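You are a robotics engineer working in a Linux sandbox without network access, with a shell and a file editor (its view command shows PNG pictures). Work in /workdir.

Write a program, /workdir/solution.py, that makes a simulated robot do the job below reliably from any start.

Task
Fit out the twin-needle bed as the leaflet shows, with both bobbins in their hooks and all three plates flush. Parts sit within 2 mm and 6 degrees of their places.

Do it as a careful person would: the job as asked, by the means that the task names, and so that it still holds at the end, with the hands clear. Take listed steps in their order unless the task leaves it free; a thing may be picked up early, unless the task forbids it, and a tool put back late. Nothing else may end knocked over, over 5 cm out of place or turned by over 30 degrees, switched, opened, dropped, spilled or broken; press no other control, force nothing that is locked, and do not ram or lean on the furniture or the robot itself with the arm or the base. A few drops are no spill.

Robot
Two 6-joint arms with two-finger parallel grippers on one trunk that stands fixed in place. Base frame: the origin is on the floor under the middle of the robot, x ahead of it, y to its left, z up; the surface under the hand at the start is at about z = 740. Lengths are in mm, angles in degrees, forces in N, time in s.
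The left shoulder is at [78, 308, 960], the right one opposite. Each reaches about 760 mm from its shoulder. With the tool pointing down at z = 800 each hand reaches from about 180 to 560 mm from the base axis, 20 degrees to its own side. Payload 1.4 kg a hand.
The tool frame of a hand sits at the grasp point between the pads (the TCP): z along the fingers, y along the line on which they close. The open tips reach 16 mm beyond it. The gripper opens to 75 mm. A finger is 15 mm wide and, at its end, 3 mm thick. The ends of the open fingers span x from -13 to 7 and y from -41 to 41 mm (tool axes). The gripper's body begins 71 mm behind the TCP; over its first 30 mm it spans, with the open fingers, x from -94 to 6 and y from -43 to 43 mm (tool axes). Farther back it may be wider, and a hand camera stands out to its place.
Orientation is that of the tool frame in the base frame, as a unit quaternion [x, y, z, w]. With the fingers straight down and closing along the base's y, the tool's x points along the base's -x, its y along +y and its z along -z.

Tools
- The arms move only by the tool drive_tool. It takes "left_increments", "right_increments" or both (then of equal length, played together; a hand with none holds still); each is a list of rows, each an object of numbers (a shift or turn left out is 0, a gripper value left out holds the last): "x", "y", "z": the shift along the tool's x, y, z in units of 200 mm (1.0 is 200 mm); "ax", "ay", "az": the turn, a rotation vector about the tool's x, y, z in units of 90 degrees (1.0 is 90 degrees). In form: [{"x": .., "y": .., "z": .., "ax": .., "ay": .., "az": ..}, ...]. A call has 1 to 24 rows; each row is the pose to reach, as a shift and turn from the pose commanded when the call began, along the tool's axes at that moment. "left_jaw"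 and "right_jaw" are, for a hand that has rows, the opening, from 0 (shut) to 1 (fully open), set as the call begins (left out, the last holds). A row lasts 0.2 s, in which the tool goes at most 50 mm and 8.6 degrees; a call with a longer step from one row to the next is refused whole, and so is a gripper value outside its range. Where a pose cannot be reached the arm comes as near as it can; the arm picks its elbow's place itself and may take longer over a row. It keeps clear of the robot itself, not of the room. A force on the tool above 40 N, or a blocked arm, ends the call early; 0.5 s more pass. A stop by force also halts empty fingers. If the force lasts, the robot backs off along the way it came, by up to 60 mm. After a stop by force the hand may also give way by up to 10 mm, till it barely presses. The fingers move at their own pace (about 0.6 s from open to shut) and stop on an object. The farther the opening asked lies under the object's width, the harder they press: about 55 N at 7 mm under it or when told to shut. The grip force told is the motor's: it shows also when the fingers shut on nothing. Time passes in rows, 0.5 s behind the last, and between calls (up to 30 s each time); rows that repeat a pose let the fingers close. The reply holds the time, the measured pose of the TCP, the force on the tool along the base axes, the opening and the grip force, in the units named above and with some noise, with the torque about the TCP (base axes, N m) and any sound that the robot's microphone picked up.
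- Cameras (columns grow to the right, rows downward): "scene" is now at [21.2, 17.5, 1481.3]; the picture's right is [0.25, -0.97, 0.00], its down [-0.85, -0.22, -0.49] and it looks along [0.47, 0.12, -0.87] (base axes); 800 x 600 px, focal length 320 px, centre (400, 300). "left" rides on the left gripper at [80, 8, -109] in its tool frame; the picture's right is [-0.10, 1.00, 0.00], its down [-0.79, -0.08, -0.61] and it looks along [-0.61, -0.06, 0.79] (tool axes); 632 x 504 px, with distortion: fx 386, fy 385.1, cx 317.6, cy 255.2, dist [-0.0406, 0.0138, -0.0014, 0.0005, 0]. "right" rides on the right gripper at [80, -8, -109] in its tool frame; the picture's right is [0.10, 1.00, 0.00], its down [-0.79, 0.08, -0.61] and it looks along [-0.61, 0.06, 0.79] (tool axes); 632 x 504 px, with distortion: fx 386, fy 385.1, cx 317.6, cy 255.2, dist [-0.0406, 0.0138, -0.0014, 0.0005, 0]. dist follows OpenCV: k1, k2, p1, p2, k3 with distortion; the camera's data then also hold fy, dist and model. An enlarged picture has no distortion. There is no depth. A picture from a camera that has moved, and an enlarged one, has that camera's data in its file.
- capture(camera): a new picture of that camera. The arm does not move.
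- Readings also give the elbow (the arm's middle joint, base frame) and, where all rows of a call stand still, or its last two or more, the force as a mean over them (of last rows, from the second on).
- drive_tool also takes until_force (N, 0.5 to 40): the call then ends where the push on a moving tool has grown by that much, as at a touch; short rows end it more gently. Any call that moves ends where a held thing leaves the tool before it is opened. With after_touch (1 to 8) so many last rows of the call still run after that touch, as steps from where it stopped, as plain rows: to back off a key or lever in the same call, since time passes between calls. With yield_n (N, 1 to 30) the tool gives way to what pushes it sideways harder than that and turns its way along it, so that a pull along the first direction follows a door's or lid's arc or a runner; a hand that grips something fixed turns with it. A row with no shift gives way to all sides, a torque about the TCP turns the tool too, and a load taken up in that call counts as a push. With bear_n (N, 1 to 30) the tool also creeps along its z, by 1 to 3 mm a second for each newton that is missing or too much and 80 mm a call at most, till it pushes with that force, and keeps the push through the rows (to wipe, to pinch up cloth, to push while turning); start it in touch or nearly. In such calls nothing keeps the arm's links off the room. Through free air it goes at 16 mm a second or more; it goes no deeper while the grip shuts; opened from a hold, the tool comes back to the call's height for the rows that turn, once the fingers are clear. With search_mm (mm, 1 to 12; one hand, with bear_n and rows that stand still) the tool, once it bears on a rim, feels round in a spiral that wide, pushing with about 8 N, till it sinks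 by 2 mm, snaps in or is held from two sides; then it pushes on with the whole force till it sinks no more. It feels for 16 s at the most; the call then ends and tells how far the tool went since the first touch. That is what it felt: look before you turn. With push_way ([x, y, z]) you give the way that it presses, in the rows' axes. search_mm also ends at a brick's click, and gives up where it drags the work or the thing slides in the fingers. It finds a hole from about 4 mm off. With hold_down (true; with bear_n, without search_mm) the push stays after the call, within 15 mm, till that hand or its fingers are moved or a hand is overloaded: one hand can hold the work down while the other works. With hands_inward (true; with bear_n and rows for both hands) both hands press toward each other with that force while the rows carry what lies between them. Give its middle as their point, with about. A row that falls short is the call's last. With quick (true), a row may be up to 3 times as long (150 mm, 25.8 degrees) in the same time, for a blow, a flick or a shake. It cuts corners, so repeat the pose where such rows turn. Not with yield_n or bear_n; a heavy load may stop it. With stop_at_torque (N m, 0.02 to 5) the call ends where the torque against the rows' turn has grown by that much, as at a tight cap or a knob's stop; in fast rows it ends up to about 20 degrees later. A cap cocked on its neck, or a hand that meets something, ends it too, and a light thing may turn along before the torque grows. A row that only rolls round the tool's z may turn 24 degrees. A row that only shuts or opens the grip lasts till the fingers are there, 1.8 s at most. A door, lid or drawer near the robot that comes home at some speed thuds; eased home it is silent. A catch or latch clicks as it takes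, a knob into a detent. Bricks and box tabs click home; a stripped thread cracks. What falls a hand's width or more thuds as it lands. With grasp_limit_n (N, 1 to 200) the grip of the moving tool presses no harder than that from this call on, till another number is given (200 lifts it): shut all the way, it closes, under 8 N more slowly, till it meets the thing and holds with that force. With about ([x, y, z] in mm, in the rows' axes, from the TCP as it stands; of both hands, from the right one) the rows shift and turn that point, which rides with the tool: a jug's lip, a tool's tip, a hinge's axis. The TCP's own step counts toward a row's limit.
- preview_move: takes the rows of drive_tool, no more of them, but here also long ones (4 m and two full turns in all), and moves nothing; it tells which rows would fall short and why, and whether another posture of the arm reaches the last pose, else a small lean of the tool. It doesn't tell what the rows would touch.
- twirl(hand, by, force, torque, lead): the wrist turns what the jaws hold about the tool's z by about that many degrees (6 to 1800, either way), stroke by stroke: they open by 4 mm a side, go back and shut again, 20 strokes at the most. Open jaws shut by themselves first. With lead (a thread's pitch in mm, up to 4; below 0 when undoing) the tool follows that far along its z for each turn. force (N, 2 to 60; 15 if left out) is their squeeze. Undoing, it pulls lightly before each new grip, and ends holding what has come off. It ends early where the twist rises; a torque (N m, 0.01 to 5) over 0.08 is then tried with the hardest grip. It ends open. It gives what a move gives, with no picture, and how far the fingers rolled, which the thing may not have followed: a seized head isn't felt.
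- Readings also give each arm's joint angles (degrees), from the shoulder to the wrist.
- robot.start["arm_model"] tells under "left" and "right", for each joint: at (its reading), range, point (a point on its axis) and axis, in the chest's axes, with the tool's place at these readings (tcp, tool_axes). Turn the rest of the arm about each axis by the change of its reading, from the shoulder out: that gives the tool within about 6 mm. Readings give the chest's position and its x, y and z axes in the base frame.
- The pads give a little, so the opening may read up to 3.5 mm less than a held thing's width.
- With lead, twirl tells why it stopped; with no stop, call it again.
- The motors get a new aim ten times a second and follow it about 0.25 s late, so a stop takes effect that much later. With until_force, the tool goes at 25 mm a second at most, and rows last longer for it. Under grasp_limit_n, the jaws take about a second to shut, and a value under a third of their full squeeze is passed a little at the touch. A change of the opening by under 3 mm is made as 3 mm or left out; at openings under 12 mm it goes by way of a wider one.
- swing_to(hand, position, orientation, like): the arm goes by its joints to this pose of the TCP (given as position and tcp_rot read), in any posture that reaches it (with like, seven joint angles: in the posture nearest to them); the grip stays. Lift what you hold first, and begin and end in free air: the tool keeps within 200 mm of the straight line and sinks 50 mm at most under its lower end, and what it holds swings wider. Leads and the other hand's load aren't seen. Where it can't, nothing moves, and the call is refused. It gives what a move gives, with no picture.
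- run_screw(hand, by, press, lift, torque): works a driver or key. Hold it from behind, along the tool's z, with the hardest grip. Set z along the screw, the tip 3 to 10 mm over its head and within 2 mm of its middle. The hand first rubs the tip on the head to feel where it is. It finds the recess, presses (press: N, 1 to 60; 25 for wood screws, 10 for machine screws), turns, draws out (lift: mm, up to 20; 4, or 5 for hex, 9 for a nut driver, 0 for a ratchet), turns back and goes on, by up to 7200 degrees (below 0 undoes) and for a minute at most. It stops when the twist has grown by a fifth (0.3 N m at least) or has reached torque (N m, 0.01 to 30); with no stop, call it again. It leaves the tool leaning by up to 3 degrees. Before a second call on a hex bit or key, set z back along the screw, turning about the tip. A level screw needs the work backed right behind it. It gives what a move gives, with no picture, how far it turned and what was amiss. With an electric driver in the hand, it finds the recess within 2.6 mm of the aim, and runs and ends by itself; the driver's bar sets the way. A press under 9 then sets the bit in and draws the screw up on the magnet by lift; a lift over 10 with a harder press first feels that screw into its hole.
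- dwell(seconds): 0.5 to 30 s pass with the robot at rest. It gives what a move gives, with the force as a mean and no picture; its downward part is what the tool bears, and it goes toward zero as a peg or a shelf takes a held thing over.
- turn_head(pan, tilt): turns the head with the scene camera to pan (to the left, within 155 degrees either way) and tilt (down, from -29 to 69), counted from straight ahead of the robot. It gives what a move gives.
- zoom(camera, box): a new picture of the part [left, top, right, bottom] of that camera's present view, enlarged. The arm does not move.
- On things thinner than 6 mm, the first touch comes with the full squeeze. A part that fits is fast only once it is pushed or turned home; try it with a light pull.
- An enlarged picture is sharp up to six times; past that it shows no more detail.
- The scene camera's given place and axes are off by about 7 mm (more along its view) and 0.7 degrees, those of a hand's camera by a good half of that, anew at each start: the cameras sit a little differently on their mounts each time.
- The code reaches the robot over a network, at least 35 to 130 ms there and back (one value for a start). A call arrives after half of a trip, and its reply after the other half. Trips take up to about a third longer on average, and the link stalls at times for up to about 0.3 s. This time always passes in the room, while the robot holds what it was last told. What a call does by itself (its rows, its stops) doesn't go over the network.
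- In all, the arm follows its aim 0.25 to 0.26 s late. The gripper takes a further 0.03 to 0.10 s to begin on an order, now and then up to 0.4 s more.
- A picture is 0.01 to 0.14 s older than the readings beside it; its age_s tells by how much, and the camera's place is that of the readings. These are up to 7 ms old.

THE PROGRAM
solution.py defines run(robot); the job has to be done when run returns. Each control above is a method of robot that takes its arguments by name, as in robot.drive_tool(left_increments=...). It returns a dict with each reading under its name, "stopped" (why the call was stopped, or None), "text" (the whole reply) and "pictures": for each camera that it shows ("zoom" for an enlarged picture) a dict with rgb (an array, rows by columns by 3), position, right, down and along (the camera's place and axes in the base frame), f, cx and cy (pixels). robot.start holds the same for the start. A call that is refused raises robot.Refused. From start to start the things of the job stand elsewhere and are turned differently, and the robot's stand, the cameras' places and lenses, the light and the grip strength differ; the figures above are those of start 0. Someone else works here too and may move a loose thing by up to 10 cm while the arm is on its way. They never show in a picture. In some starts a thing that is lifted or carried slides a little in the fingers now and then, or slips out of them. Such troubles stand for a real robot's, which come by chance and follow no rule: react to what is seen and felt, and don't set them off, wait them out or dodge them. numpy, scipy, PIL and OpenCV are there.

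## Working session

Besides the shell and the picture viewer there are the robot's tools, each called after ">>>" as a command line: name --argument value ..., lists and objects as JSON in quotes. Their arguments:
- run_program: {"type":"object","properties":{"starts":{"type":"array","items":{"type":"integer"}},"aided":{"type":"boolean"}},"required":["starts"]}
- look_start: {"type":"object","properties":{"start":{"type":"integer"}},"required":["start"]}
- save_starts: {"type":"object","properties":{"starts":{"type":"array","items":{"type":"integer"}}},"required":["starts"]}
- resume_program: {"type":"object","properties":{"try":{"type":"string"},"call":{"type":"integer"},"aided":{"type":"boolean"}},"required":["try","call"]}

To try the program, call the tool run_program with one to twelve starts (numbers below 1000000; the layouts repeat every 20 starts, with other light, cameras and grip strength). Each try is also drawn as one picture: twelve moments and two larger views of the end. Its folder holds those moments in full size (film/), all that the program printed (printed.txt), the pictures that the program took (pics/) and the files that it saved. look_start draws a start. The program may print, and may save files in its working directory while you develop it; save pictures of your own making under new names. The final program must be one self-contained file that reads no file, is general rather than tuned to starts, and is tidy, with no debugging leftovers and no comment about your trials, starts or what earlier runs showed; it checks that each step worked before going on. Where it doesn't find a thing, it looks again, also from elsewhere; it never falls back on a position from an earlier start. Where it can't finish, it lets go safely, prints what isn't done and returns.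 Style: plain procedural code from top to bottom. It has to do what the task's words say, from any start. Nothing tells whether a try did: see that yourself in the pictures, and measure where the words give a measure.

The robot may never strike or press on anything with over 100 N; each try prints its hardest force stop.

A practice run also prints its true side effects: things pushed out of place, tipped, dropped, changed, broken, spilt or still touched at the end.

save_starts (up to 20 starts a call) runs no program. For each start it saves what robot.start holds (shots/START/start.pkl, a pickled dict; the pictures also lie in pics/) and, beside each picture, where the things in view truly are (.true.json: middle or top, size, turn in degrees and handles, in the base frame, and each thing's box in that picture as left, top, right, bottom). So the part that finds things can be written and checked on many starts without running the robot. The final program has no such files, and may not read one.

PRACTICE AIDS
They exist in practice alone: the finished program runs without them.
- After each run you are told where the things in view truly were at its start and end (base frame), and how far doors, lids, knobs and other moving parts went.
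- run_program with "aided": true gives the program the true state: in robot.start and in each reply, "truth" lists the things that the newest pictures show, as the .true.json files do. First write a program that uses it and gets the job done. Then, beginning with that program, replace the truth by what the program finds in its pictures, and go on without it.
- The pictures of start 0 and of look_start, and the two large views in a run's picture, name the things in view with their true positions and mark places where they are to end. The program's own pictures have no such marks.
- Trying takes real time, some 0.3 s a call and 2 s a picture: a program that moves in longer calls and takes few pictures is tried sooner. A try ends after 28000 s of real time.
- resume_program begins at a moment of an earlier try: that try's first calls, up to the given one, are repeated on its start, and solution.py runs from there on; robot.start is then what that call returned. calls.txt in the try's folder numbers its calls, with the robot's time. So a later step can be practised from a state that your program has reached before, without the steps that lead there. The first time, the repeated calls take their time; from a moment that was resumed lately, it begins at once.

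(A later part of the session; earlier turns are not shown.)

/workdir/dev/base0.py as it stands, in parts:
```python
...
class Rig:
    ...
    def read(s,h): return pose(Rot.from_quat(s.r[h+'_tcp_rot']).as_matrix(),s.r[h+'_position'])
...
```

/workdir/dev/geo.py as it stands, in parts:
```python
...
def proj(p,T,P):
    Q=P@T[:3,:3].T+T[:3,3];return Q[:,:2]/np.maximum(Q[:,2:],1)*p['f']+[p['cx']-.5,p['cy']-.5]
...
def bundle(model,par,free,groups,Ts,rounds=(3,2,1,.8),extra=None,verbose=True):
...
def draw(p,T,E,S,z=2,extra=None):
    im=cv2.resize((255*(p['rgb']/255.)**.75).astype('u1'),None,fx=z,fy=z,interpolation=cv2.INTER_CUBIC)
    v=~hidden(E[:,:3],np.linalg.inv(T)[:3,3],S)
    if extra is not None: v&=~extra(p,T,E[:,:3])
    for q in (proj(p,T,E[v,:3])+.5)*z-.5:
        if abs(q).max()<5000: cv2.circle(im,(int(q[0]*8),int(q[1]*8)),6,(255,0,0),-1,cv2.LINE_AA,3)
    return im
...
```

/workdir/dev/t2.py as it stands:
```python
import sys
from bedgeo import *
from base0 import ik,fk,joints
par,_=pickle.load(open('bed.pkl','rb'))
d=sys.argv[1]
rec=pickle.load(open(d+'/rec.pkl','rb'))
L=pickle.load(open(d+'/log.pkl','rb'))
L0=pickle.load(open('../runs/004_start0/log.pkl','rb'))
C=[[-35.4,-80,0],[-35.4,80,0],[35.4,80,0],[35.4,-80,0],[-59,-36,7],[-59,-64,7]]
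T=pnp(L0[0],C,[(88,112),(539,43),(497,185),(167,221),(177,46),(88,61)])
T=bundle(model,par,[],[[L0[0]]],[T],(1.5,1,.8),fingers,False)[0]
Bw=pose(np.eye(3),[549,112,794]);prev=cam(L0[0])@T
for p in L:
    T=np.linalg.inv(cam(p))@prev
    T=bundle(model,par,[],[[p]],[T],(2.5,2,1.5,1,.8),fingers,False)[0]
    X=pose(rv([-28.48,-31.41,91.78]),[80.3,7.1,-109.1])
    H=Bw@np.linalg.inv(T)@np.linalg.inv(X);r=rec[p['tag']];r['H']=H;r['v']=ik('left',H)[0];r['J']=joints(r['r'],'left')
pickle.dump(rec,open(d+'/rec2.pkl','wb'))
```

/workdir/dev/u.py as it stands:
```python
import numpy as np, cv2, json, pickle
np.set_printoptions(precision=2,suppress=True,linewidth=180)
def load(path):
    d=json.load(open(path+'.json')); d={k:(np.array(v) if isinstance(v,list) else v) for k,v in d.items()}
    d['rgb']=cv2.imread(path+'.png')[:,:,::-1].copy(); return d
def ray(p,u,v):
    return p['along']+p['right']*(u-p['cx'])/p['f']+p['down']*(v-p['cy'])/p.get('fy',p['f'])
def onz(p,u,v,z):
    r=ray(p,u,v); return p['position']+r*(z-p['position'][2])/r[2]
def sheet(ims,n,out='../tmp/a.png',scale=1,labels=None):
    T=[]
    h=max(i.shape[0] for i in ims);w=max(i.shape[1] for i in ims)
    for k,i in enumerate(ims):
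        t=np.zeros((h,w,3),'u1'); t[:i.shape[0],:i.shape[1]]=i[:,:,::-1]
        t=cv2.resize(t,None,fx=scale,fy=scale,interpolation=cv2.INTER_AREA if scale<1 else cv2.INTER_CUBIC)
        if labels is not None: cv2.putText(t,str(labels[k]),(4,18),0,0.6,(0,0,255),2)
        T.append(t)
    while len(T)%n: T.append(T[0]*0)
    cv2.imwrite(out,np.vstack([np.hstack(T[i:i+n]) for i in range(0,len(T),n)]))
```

```bash
cd /workdir/dev; python3 t2.py ../runs/006_start0; python3 - <<'EOF'
from base0 import *
rec=[r for r in pickle.load(open('../runs/006_start0/rec2.pkl','rb')) if 'v' in r]
off=np.median([r['v']-r['J'] for r in rec],0);q0=rec[0]['q']
for r in rec[:6]: print(r['tag'],r['v']-off-q0,r['J']-q0)
for j in range(6):
    print('joint',j+1)
    print(' c',' '.join('%4d'%round(100*(r['q']-q0)[j]) for r in rec if r['tag']=='ramp0'))
    for k in range(3): print('  ',' '.join('%4d'%round(100*(r['v']-off-q0)[j]) for r in rec if r['tag']=='ramp%d'%k))
for a,b in zip(rec,rec[1:]):
    if 'pulse' in b['tag']: print(b['tag'],b['v']-a['v'],b['J']-a['J'])
EOF
```

```text
still [ 0.58 -2.02  2.38  0.88 -1.36  1.  ] [ 0.28 -1.83  2.22  0.79 -1.12  0.87]
tiny [ 0.58 -1.87  1.71  0.88 -1.32  0.92] [ 0.28 -1.63  1.52  0.89 -1.12  0.77]
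tiny [ 0.58 -1.86  1.7   0.89 -1.31  0.9 ] [ 0.28 -1.63  1.52  0.89 -1.12  0.77]
tiny [ 0.58 -1.76  1.64  0.88 -1.31  0.9 ] [ 0.28 -1.53  1.42  0.89 -1.12  0.77]
tiny [ 0.58 -1.75  1.63  0.88 -1.3   0.9 ] [ 0.28 -1.53  1.42  0.89 -1.12  0.77]
tiny [ 0.58 -1.76  1.64  0.88 -1.3   0.9 ] [ 0.28 -1.53  1.42  0.89 -1.12  0.77]
joint 1
 c    1    7   13   19   25   31   37   43   49   55   61   67   73   79   85   91   97  103  109  115  121  127
     -7   -7   -7   -7   -7   -8   -7   10   10    9   19   20   28   35   38   38   56   68   73   74   78   79
    -13  -12  -13  -13  -13  -13  -13  -10    5    6   34   34   46   46   46   57   63   79   79   80   79   80
     -6   -6   -5   -5   -5   -5   -5   -1    0   11   23   28   32   42   42   46   54   54   69   73   84   86
joint 2
 c    1   -7  -15  -23  -31  -39  -47  -55  -63  -71  -79  -87  -95 -103 -111 -119 -127 -135 -143 -151 -159 -167
    191  177  177  174  151  144  141  135  133  103  103  103  102   73   62   43   43   45   44   45   42   10
    186  168  168  169  159  142  128  128  128  127  122  107  100   78   61   56   47   42   24   23    8   -2
    183  177  176  156  153  117  117  117  110  109  109   94   89   86   87   53   51   33   16   17   17    7
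joint 3
 c    1   11   21   31   41   51   61   71   81   91  101  111  121  131  141  151  161  171  181  191  201  211
    -38  -33  -32  -26   18   18   20   32   31   87   88   87   89   89  111  142  142  140  142  140  144  174
    -35   -9   -8   -9   -6   29   55   56   56   57   56   66   90  105  133  143  157  167  171  191  192  194
    -23  -20  -16    7   20   59   74   75   73   76   75   85  100  101  100  150  152  157  192  190  189  192
joint 4
 c    1   13   25   37   49   61   73   85   97  109  121  133  145  157  169  181  193  205  217  229  241  253
   -146 -143 -110 -109 -109 -101  -95  -46  -42  -43  -18  -17    5    9    7    7   15   88   90  101  102  101
   -116 -103  -99  -98  -90  -90  -79  -55  -12   -6   -5   -5   -3   -8   -6   -9    2   59   59   61   83   81
   -122 -124 -109 -109 -108 -109  -94  -66  -64  -66   11   10    9   23   24   26   51   50   54   87  106  103
joint 5
 c    1  -11  -23  -35  -47  -59  -71  -83  -95 -107 -119 -131 -143 -155 -167 -179 -191 -203 -215 -227 -239 -251
     74   74   73   71   65   53   41  -10  -16  -15  -39  -41  -46  -48  -66  -68  -87 -113 -118 -133 -136 -137
     71   66   65   65   49   46   26   26   25   22  -36  -44  -65  -66  -67  -86  -87 -126 -127 -127 -141 -142
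     84   83   68   66   51   50   33   32   32    7  -24  -29  -30  -53  -52  -56  -76  -76 -114 -112 -132 -133
joint 6
 c    1   13   25   37   49   61   73   85   97  109  121  133  145  157  169  181  193  205  217  229  241  253
    -68  -65  -50  -46  -36  -23   -9   19   22   21   60   64   66   65   95   98  132  134  135  162  172  173
    -57  -50  -43  -43  -24  -17   12   13   11   13   47   51   87   87   91  127  127  151  151  151  182  187
    -54  -48  -35  -29  -10   -6   17   18   17   59   58   59   58   97   96  101  138  138  143  142  185  189
pulse0.8 [ 0.  0. -0.  0.  0. -0.] [0.  0.  0.  0.  0.1 0. ]
pulse0.8 [-0.   -0.    0.01 -0.    0.   -0.01] [0. 0. 0. 0. 0. 0.]
pulse-0.8 [ 0. -0.  0.  0. -0.  0.] [0.1 0.  0.1 0.  0.  0. ]
pulse-0.8 [ 0.    0.01 -0.01 -0.11 -0.    0.  ] [ 0.   0.   0.  -0.2  0.   0. ]
pulse1.0 [ 0.01  0.02  0.56  0.02 -0.01  0.01] [ 0.   0.   0.5  0.1 -0.1  0. ]
pulse1.0 [ 0.29 -0.2   0.64 -0.11  0.02  0.18] [0.  0.  0.4 0.  0.1 0. ]
pulse-1.0 [-0.    0.02 -0.12  0.19  0.02 -0.04] [ 0.   0.   0.  -0.1  0.   0. ]
pulse-1.0 [-0.01 -0.02  0.09 -0.19 -0.01  0.03] [0. 0. 0. 0. 0. 0.]
pulse1.2 [-0.24  0.21  0.15  0.06 -0.02 -0.16] [0.  0.  0.4 0.  0.  0. ]
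pulse1.2 [ 0.02 -0.    0.27 -0.02  0.    0.  ] [0.  0.  0.3 0.  0.  0. ]
pulse-1.2 [ 0.05 -0.03 -0.07 -0.16 -0.09  0.04] [ 0.  -0.1  0.1 -0.4  0.   0. ]
pulse-1.2 [-0.05  0.03  0.07 -0.61  0.09 -0.04] [ 0.   0.1 -0.1 -0.4  0.   0. ]
pulse1.4 [-0.    0.01  0.56  0.01  0.01  0.09] [0.  0.  0.6 0.  0.  0.1]
pulse1.4 [ 0.    0.    0.47 -0.02 -0.01  0.06] [ 0.  -0.1  0.5  0.   0.   0.1]
pulse-1.4 [-0.    0.   -0.01 -0.44  0.01 -0.02] [-0.1  0.   0.1 -0.5  0.   0. ]
pulse-1.4 [ 0.    0.01 -0.02 -0.64 -0.   -0.01] [ 0.   0.  -0.1 -0.6  0.   0. ]
pulse1.6 [ 0.01 -0.15  0.93 -0.03 -0.05  0.12] [ 0.1 -0.1  0.9  0.  -0.1  0.1]
pulse1.6 [ 0.03 -0.08  1.06  0.11 -0.04  0.14] [ 0.  -0.2  1.2  0.1  0.   0.1]
pulse-1.6 [-0.   -0.    0.01 -0.7   0.02 -0.05] [ 0.   0.   0.  -0.7  0.   0. ]
pulse-1.6 [-0.    0.04 -0.01 -0.4  -0.   -0.  ] [ 0.   0.   0.  -0.4  0.   0. ]
pulse1.8 [ 0.   -0.1   0.62  0.19 -0.18  0.08] [ 0.   0.   0.6  0.2 -0.2  0.1]
pulse1.8 [ 0.59 -0.74  0.75  0.7  -1.07  0.79] [ 0.  -0.2  0.5  0.1 -0.2  0. ]
pulse-1.8 [-0.59  0.8  -0.35 -1.46  0.87 -0.75] [-0.1  0.2  0.  -0.9  0.   0. ]
pulse-1.8 [ 0.   -0.01  0.01 -0.93  0.05 -0.21] [-0.1 -0.1  0.  -0.9  0.1 -0.2]
pulse2.0 [ 0.   -0.58  1.61  0.09 -0.15  0.15] [ 0.1 -0.5  1.6  0.1 -0.2  0.1]
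pulse2.0 [ 0.39 -0.37  2.19 -1.46 -0.43  0.66] [ 0.1 -0.4  1.4  0.1 -0.3  0.1]
pulse-2.0 [ 0.05  0.13 -0.44  0.28  0.01 -0.34] [ 0.   0.3  0.1 -1.1  0.1 -0.1]
pulse-2.0 [ 0.43  0.46  0.95 -2.07 -1.    1.07] [ 0.1  0.8 -0.1 -0.5  0.1 -0.1]
pulse2.2 [-0.31  0.02  0.04  2.    0.86 -1.04] [ 0.4 -0.6  1.4  0.3 -0.4  0.5]
pulse2.2 [ 0.51 -0.24  1.58 -1.07 -0.1   0.6 ] [ 0.2 -0.5  1.2  0.3 -0.3  0.3]
pulse-2.2 [ 0.09  0.55 -0.35  0.65 -0.11 -0.08] [ 0.1  0.9 -0.1 -0.6  0.1 -0.1]
pulse-2.2 [-0.14  0.74 -0.25 -1.22  0.48 -0.17] [ 0.   0.3 -0.3  0.   0.1  0. ]
pulse2.4 [-0.08 -0.86 -0.03  2.17 -0.74  0.04] [ 0.  -0.6  0.3  0.8 -0.4  0.2]
pulse2.4 [ 0.45 -1.22  1.84  0.18 -0.52  0.67] [ 0.1 -0.9  1.4  0.4 -0.3  0.2]
pulse-2.4 [-0.09  0.47 -0.15 -0.92  0.42 -0.43] [ 0.1  0.4  0.1 -1.1  0.3 -0.2]
pulse-2.4 [-0.    0.03 -0.05  0.03 -0.04  0.03] [ 0.   0.  -0.1  0.1  0.   0. ]
```

```bash
mkdir -p /workdir/src; cd /workdir/src; cat > a_geom.py <<'EOF'
"""Fits out the twin-needle bed: two bobbins, feed dog, throat plate, two covers, edge guide.

The head camera finds the bed and the parts.  The arms' readings are too coarse for the fits, so
each grasp and each seating is steered by the hand's own camera, in whose pictures edge models of
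the fingers, the part and the bed are fitted.  Lengths are in mm and angles in degrees; a pose is
a 4 x 4 matrix.
"""
import cv2
import numpy as np
from scipy.ndimage import gaussian_filter1d
from scipy.spatial.transform import Rotation

X, Y, Z = np.eye(3)


# ---------------------------------------------------------------- poses

def turn(rotvec):
    return cv2.Rodrigues(np.radians(np.asarray(rotvec, float)))[0]


def turn_of(matrix):
    return Rotation.from_matrix(matrix[:3, :3]).as_rotvec(degrees=True)


def pose(rotation, position):
    result = np.eye(4)
    result[:3, :3], result[:3, 3] = rotation, position
    return result


def level(position, yaw=0.0):
    return pose(turn(yaw * Z), position)


def inverse(frame):
    return pose(frame[:3, :3].T, -frame[:3, :3].T @ frame[:3, 3])


def apply(frame, points):
    return np.asarray(points, float) @ frame[:3, :3].T + frame[:3, 3]


def shifted(frame, by):
    return pose(frame[:3, :3], frame[:3, 3] + by)


def yaw_of(frame):
    return np.degrees(np.arctan2(frame[1, 0], frame[0, 0]))


def tilt_of(frame):
    return np.degrees(np.arccos(np.clip(frame[2, 2], -1, 1)))


def wrap(angle, period=360.0):
    return (angle + period / 2) % period - period / 2


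def length(vectors):
    return np.linalg.norm(vectors, axis=-1)


def unit(vectors):
    return vectors / (length(vectors)[..., None] + 1e-12)


# ---------------------------------------------------------------- shapes
# An edge is a table of samples: point, normal of face one, normal of face two, rounding, look.
# The look tells how face one compares with what lies beyond the edge.  A solid is a table of
# planes (normal, offset) that bound a convex body.

ANY, LIGHTER, DARKER, SEAM = 0, 1, -1, 2


def straight(start, end, one, two, look=ANY, rounding=0.0, count=None):
    start, end = np.array(start, float), np.array(end, float)
    count = count or max(2, int(1.6 * length(end - start) ** 0.7))
    points = start + np.outer((np.arange(count) + 1) / (count + 1), end - start)
    return np.hstack([points - rounding * (one + two), np.tile([*one, *two, rounding, look], (count, 1))])


def circle(centre, radius, one=Z, look=ANY, hole=False, count=24):
    angles = np.arange(count) * 2 * np.pi / count
    out = np.stack([np.cos(angles), np.sin(angles), 0 * angles], 1)
    return np.hstack([centre + radius * out, np.tile(one, (count, 1)), -out if hole else out,
                      np.tile([0, look], (count, 1))])


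def box_edges(low, high, rounding, look=ANY, underside=True, count=None):
    corners, edges = np.array([low, high], float), []
    for along, first, second in ((0, 2, 1), (1, 2, 0), (2, 0, 1)):
        for i in (0, 1) if underside or along == 2 else (1,):
            for j in (0, 1):
                ends = corners.copy()
                ends[:, first], ends[:, second] = corners[i, first], corners[j, second]
                one, two = (2 * i - 1) * np.eye(3)[first], (2 * j - 1) * np.eye(3)[second]
                edges.append(straight(*ends, one, two, look, rounding, count))
    return np.vstack(edges)


def box(corner, opposite):
    low, high = np.minimum(corner, opposite), np.maximum(corner, opposite)
    return np.vstack([np.column_stack([np.eye(3), high]), np.column_stack([-np.eye(3), -low])])


def cylinder(x, y, radius, bottom, top):
    out = circle(0, 1, count=20)[:, :3]
    return np.vstack([np.column_stack([out, 0.99 * radius + out @ [x, y, 0]]), [*Z, top], [*-Z, -bottom]])


def screened(points, eye, solids, margin):
    """Which points have one of the solids, grown by the margin, between them and the eye."""
    result = np.zeros(len(points), bool)
    for planes in solids:
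        slope = (eye - points) @ planes[:, :3].T + 1e-9
        cross = (planes[:, 3] + margin - points @ planes[:, :3].T) / slope
        result |= np.where(slope < 0, cross, 0).max(1).clip(0) < np.where(slope > 0, cross, 1).min(1)
    return result


def outline(edges, eye):
    """Where the rounded edges appear from the eye, and which of them face it."""
    one, two = edges[:, 3:6], edges[:, 6:9]
    sight = unit(eye - edges[:, :3])
    a, b = (one * sight).sum(1, keepdims=True), (two * sight).sum(1, keepdims=True)
    bulge = unit(np.where((a > 0) & (b > 0), one + two, abs(b) * one + abs(a) * two))
    return edges[:, :3] + edges[:, 9:10] * bulge, np.maximum(a, b)[:, 0] > 0.03
EOF
cd ../dev; cat > geo2.py <<'EOF'
import sys; sys.path.insert(0,'../src')
import geo
from geo import bundle,draw,pnp,cam,proj,fingers,sheet,pickle,load,cv2
from a_geom import *
def conv(edges,solids,eye):
    E=np.vstack(edges);P,f=outline(E,eye);P=P.copy();P[~f]=eye+[0,0,1e4]
    return np.hstack([P,np.cross(E[:,3:6],E[:,6:9]),-E[:,6:9],E[:,10:]]),solids
def m_plate(q,eye):
    a,b,h,r,wa,wb=[q[k] for k in('a','b','h','r','wa','wb')]
    E=[box_edges([-a,-b,0],[a,b,h],r,count=20)];S=[]
    for s in(1,-1):
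        for z,n in((h,Z),(0,-Z)): E+=[straight([-wa,s*wb,z],[wa,s*wb,z],n,-s*Y,0,r,20),straight([s*wa,-wb,z],[s*wa,wb,z],n,-s*X,0,r,10)]
        S+=[box([-a+.2,s*(wb+.2),.2],[a-.2,s*(b-.2),h-.2]),box([s*(wa+.2),-b+.2,.2],[s*(a-.2),b-.2,h-.2])]
    return conv(E,S,eye)
def sb(l,h,r): return box(np.array(l)+r*.5+.05,np.array(h)-r*.5-.05)
def m_cover(q,eye):
    a,b,h,r,ha,hb,hh,hr=[q[k] for k in('a','b','h','r','ha','hb','hh','hr')]
    return conv([box_edges([-a,-b,0],[a,b,h],r,count=20),box_edges([-ha,-hb,q['h0']],[ha,hb,hh],hr,count=5)],[sb([-a,-b,0],[a,b,h],r),sb([-ha,-hb,h],[ha,hb,hh],hr)],eye)
def m_bob(q,eye):
    R,h,t,r,w=[q[k] for k in('R','h','t','r','w')]
    return conv([circle([0,0,h],R,count=60),circle([0,0,h],r,hole=True),circle([0,0,h-t],R,-Z,count=60),circle([0,0,t],R,count=60),circle([0,0,0],R,-Z,count=60),circle([0,0,t],w,hole=True,count=60)],[cylinder(0,0,w,0,h),cylinder(0,0,R,h-t,h)],eye)
def m_dog(q,eye):
    a,b,h,r,hx,hr=[q[k] for k in('a','b','h','r','hx','hr')]
    return conv([box_edges([-a,-b,0],[a,b,h],r,count=14)]+[circle([s*hx,0,h],hr,hole=True,look=1) for s in(1,-1)],[sb([-a,-b,0],[a,b,h],r)],eye)
def m_guide(q,eye):
    a,b,h,r,hx,hr,f0,f1,fb,fh,fr=[q[k] for k in('a','b','h','r','hx','hr','f0','f1','fb','fh','fr')]
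    return conv([box_edges([-a,-b,0],[f0,b,h],r,count=14),box_edges([f0,-fb,0],[f1,fb,fh],fr,count=14)]+[circle([s*hx,0,h],hr,hole=True,look=1) for s in(1,-1)],[sb([-a,-b,0],[f0,b,h],r),sb([f0,-fb,0],[f1,fb,fh],fr)],eye)
EOF
python3 - <<'EOF'
from u import *
L=pickle.load(open('../runs/003_start0/log.pkl','rb'))
idx=[2,9,6,35,36,37]
g=lambda im:(255*(im/255.)**0.7).astype('u1')
sheet([g(L[i]['rgb']) for i in idx],3,scale=1,labels=idx)
EOF
```

```text
(no output)
```

View /workdir/tmp/a.png

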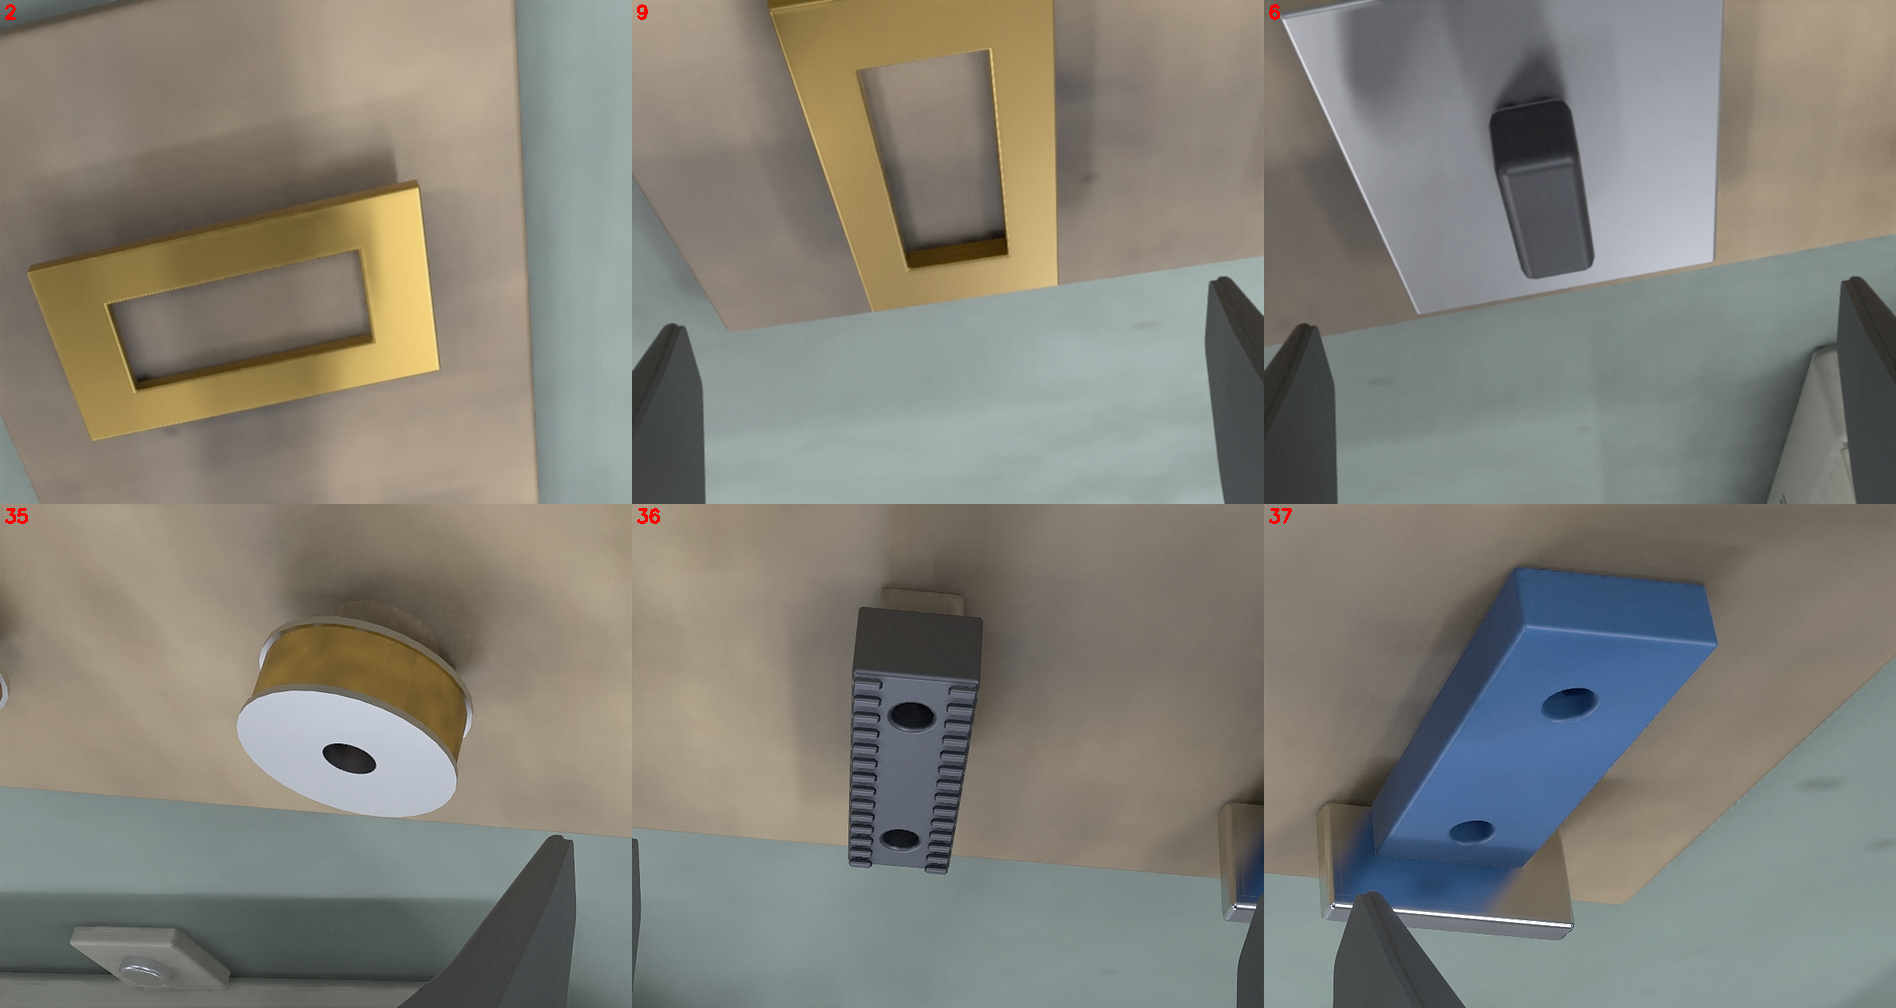

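```bash
cd /workdir/dev; cat > t3.py <<'EOF'
from geo2 import *
L=pickle.load(open('../runs/003_start0/log.pkl','rb'))
def P(xy,z): return [[x,y,z] for x,y in xy]
ims=[]
def go(m,par,fixed,groups,Ts,r=(1.5,1,.7,.5,.4)):
    Ts=bundle(m,par,[],groups,Ts,(2,1.5),fingers,False)
    Ts=bundle(m,par,[k for k in par if k not in fixed],groups,Ts,r,fingers)
    for G,T in zip(groups,Ts):
        B=cam(G[0])@T;print('  ',B[:3,3],turn_of(B@level([0,0,0],-yaw_of(B))),yaw_of(B))
    for G,T in list(zip(groups,Ts))[:2]:
        im=draw(G[0],T,*m(par,inverse(T)[:3,3]),1,fingers);c=proj(G[0],T,np.array([[0,0,5.]]))[0].astype(int).clip([225,160],[632-225,504-160]);ims.append(im[c[1]-160:c[1]+160,c[0]-225:c[0]+225])
    return Ts
go(m_plate,dict(a=35,b=17,h=4,r=.3,wa=23,wb=9),['a'],[[L[2]],[L[9],L[8]]],[pnp(L[2],P([(-35,17),(35,17),(35,-17),(-35,-17)],4),[(28,270),(418,186),(439,369),(92,440)]),pnp(L[9],P([(-23,-9),(-23,9),(23,9),(23,-9),(35,-17),(35,17)],4),[(225,70),(359,48),(377,256),(277,269),(241,311),(426,285)])])
go(m_cover,dict(a=35,b=28,h=4,r=.5,ha=14,hb=5,hh=16,hr=2,h0=4),['a'],[[L[6],L[5]],[L[3]]],[pnp(L[6],P([(-35,-28),(35,-28),(35,28),(-35,28)],4),[(22,18),(155,313),(451,260),(456,-48)]),pnp(L[1],P([(35,-28),(-35,-28),(-35,28),(35,28)],4),[(381,279),(284,296),(261,233),(376,215)])])
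Td=go(m_dog,dict(a=20,b=7,h=9,r=.5,hx=13,hr=2.6),['a'],[[L[36]],[L[31]]],[pnp(L[36],P([(-20,-7),(-20,7),(20,7),(20,-7)],9),[(221,166),(349,178),(316,368),(217,360)]),pnp(L[31],P([(20,-7),(-20,-7),(-20,7),(20,7)],9),[(393,292),(105,232),(118,131),(421,198)])])
go(m_guide,dict(a=25,b=11,h=8,r=.5,hx=14,hr=3,f0=24,f1=28,fb=18,fh=18,fr=.5),['hx'],[[L[37]],[L[28]]],[pnp(L[37],P([(-25,11),(-25,-11),(24,11),(24,-11)],8),[(453,141),(261,121),(260,363),(115,348)]),pnp(L[28],P([(24,-11),(-25,-11),(-25,11),(24,11),(14,0),(-14,0)],8),[(447,297),(147,230),(172,83),(491,163),(419,223),(238,179)])])
def bob(p,T,uv,w):
    d=26*p['f']/w;c=np.array([(uv[0]-p['cx'])/p['f'],(uv[1]-p['cy'])/p['f'],1])*d;return pose(T[:3,:3],c-T[:3,2]*11)
go(m_bob,dict(R=13,h=11,t=.8,r=3.1,w=12),['R'],[[L[35]],[L[32]],[L[32]]],[bob(L[35],Td[0],(349,254),220),bob(L[32],Td[1],(183,222),158),bob(L[32],Td[1],(129,454),132)])
sheet(ims,4)
EOF
python3 t3.py
```

```text
med 0.2515487342681858 440 {'b': 16.47, 'h': 2.41, 'r': -1.84, 'wa': 23.93, 'wb': 9.11}
   [310.16 333.35 755.61] [-1.5   3.37 -0.04] 95.02199270790892
   [312.6  338.43 756.34] [-0.89  5.1  -0.02] -85.22941089479981
med 0.23367391383198963 415 {'b': 27.3, 'h': 6.12, 'r': 4.96, 'ha': 13.8, 'hb': 5.57, 'hh': 16.5, 'hr': 2.82, 'h0': 4.89}
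   [400.44 346.65 756.6 ] [-1.47  5.08 -0.05] -85.48863731076379
   [399.5  340.77 750.39] [-1.63  3.47 -0.04] 94.99348729953725
med 0.1422741898754663 301 {'b': 7.05, 'h': 9.41, 'r': 0.67, 'hx': 12.93, 'hr': 2.47}
   [ 381.87 -126.93  755.27] [1.52 3.05 0.03] 82.59902032342899
   [ 384.62 -126.98  759.67] [0.42 2.49 0.  ] 82.1299736909527
med 0.30281751785548994 479 {'a': 26.01, 'b': 11.02, 'h': 8.76, 'r': 0.38, 'hr': 2.96, 'f0': 22.2, 'f1': 26.58, 'fb': 17.82, 'fh': 17.85, 'fr': 0.31}
   [ 316.5  -118.83  751.14] [1.19 3.01 0.02] 82.4321788240757
   [ 319.36 -116.01  750.85] [0.64 3.5  0.01] 82.38057692864726
med 0.07365426315723479 586 {'h': 10.1, 't': 0.0, 'r': 3.11, 'w': 13.0}
   [ 442.46 -133.9   752.37] [0.91 3.02 0.02] 87.17152235527175
   [ 446.05 -135.11  754.74] [ 0.37  2.83 -0.  ] 79.66606380786854
   [ 506.21 -143.43  751.54] [ 0.49  3.01 -0.  ] 78.82216372176975
```

View /workdir/tmp/a.png

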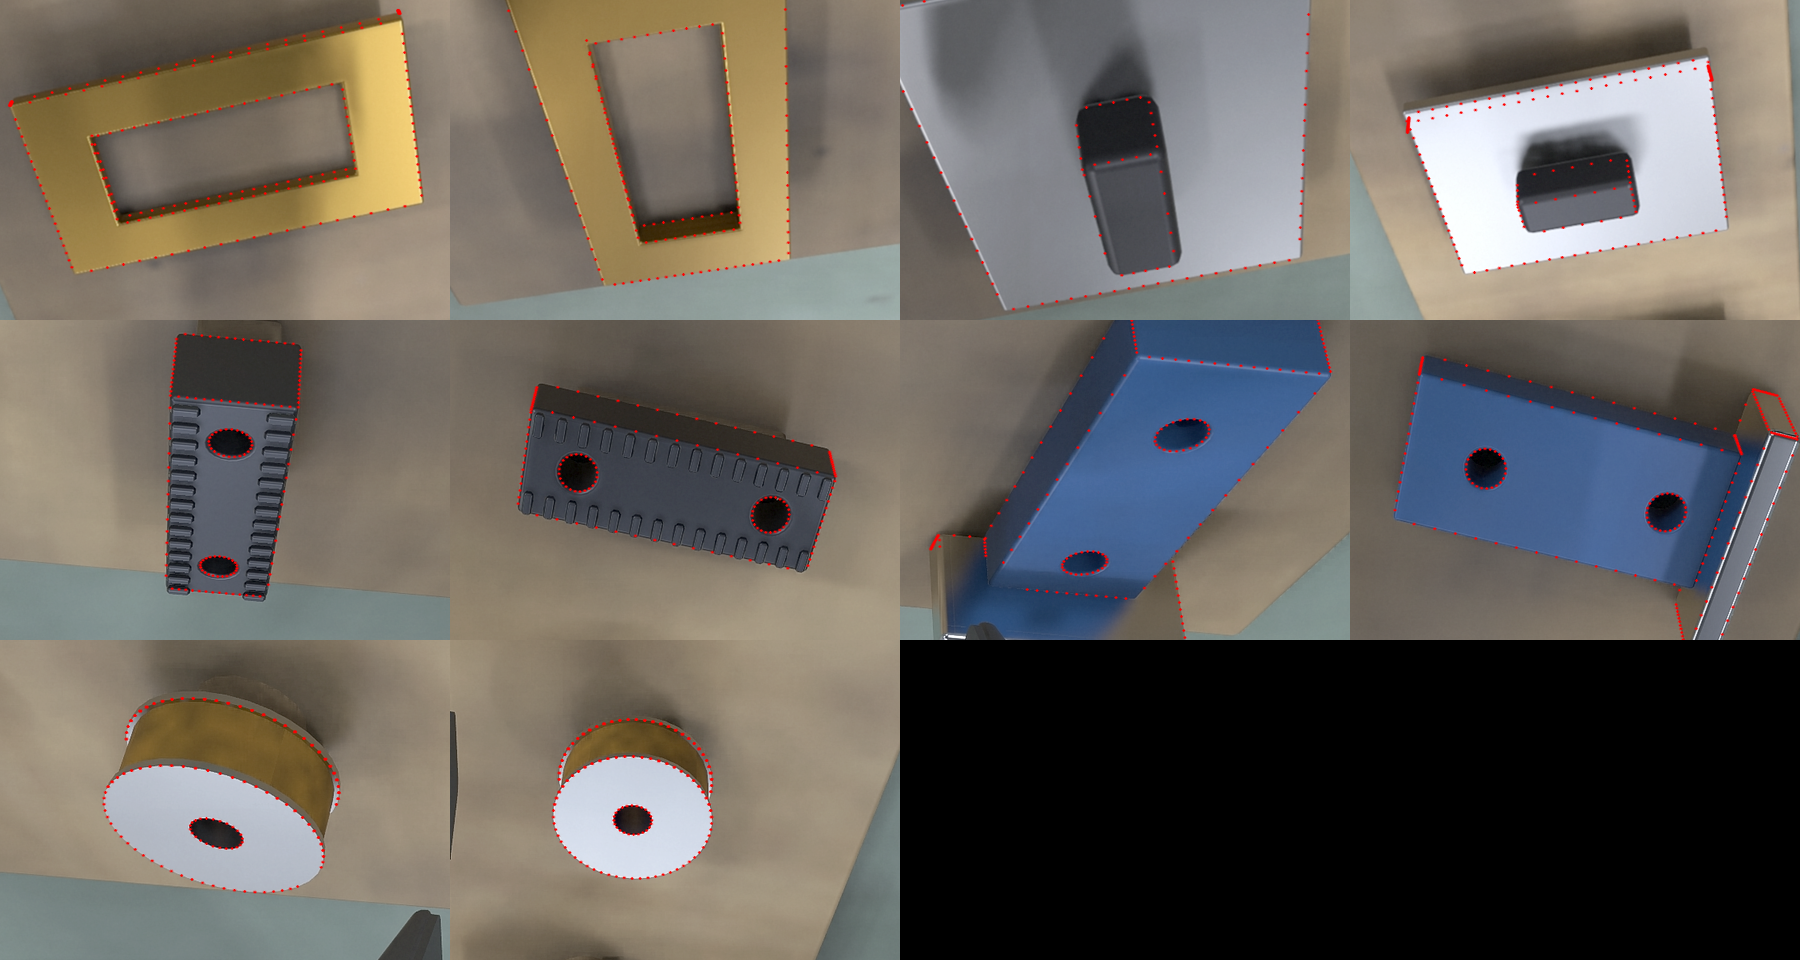

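```bash
cd /workdir/dev; python3 - <<'EOF'
s=open('t3.py').read()
s=s.replace("r=(1.5,1,.7,.5,.4)","r=(.6,.5,.4,.35,.3)").replace("wa=23,wb=9),['a']","wa=23,wb=9),['a','r']").replace("h0=4),['a']","h0=4),['a','r','hr']").replace("ha=14,hb=5","ha=13,hb=5")
s=s.replace("a=25,b=11,h=8,r=.5,hx=14,hr=3,f0=24,f1=28,fb=18,fh=18,fr=.5),['hx']","a=26,b=11,h=9,r=.5,hx=14,hr=3,f0=22.5,f1=27,fb=18,fh=18,fr=.8),['hx','r','fr']").replace("t=.8,r=3.1,w=12","t=1,r=3.1,w=12").replace("(2,1.5),fingers","(2,1.5,1,.7,.5),fingers")
open('t3.py','w').write(s)
EOF
python3 t3.py
cat > t4.py <<'EOF'
from geo2 import *
def m_f(q,eye,w=None):
    w=q['w'] if w is None else w;E=[]
    for s in(1,-1):
        def add(a,b,side,n):
            f=lambda p:[p[0],s*(p[1]+w),p[2]];E.append(geo.seg(f(a),f(b),np.array(side)*[1,s,1],-1,n))
        add([7,q['t0'],14],[7,q['t1'],-4],[0,-1,0],14);add([7,q['t2'],-12],[7,q['t3'],-45],[0,-1,0],20)
        add([5,q['p0'],16],[-1,q['p1'],16],[0,1,0],8);add([q['x0'],0,12],[q['x1'],0,-15],[0,1,0],25)
        add([7,q['t0']*.3,q['ze']],[7,q['t0']*.5,q['ze']],[0,0,-1],3)
    return np.vstack(E),[]
if __name__=='__main__':
  L=pickle.load(open('../runs/003_start0/log.pkl','rb'))
  par=dict(w=37.5,t0=2.5,t1=7,t2=10,t3=25,p0=0,p1=0,x0=-7,x1=-36,ze=16)
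  XL=pose(turn([-28.48,-31.41,91.78]),[80.3,7.1,-109.1])
  for h in('left','right'):
    A=[]
    for s in range(20):
        d=pickle.load(open(f'../shots/{s}/start.pkl','rb'));T=inverse(pose(Rotation.from_quat(d[h+'_tcp_rot']).as_matrix(),d[h+'_position']))@cam(d['pictures'][h]);A.append([*T[:3,3],*turn_of(T)])
    print(np.mean(A,0),np.std(A,0))
  ims=[]
  for i in (11,17,19,22,25,39,35,40):
    p=L[i];T=inverse(cam(p))@p['read'][p['cam']];print(p['r'][p['cam']+'_width'])
    ims.append(draw(p,T,*m_f(par,None,p['r'][p['cam']+'_width']/2),1))
  sheet(ims,4,'../tmp/b.png',.75)
EOF
python3 t4.py
```

```text
med 0.2772767558260037 516 {'b': 17.13, 'h': 4.03, 'wa': 23.14, 'wb': 8.77}
   [309.51 333.42 755.98] [-2.63  5.45 -0.11] 94.65946261788501
   [312.67 333.77 751.5 ] [-3.56  4.76 -0.14] -85.20586729705079
med 0.2725874624911209 405 {'b': 27.47, 'h': 3.63, 'ha': 13.54, 'hb': 5.6, 'hh': 15.63, 'h0': 3.35}
   [400.47 342.8  754.78] [-1.26  4.73 -0.04] -85.33139804401362
   [401.88 340.9  748.76] [-2.    6.1  -0.08] 94.84415465736373
med 0.13567535359213231 299 {'b': 7.05, 'h': 9.43, 'r': 0.69, 'hx': 12.93, 'hr': 2.46}
   [ 381.87 -126.87  755.22] [1.55 3.04 0.03] 82.601721509496
   [ 384.62 -126.98  759.67] [0.41 2.46 0.  ] 82.12932650674274
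med 0.32652077681762615 460 {'a': 26.03, 'b': 11.03, 'h': 8.79, 'hr': 2.95, 'f0': 22.21, 'f1': 26.62, 'fb': 17.99, 'fh': 18.03}
   [ 316.56 -119.02  751.22] [1.04 3.1  0.02] 82.51515803414831
   [ 319.22 -116.14  751.28] [ 0.05  3.48 -0.01] 82.09239602750878
med 0.0932335364798061 547 {'h': 11.22, 't': 1.09, 'r': 3.11, 'w': 12.4}
   [ 442.42 -133.85  751.24] [0.92 3.01 0.04] 105.11300042844643
   [ 446.07 -135.11  753.53] [0.34 2.81 0.  ] 85.85345745860269
   [ 506.45 -143.47  750.17] [0.36 2.95 0.01] 89.87874083585672
[  80.48    7.1  -109.15  -28.45  -31.38   91.78] [0.18 0.17 0.22 0.06 0.06 0.06]
[  80.23   -8.42 -109.58  -30.57  -27.72   81.1 ] [0.19 0.16 0.21 0.06 0.08 0.08]
75.0
75.0
75.0
0.0
26.0
75.0
75.0
75.0
```

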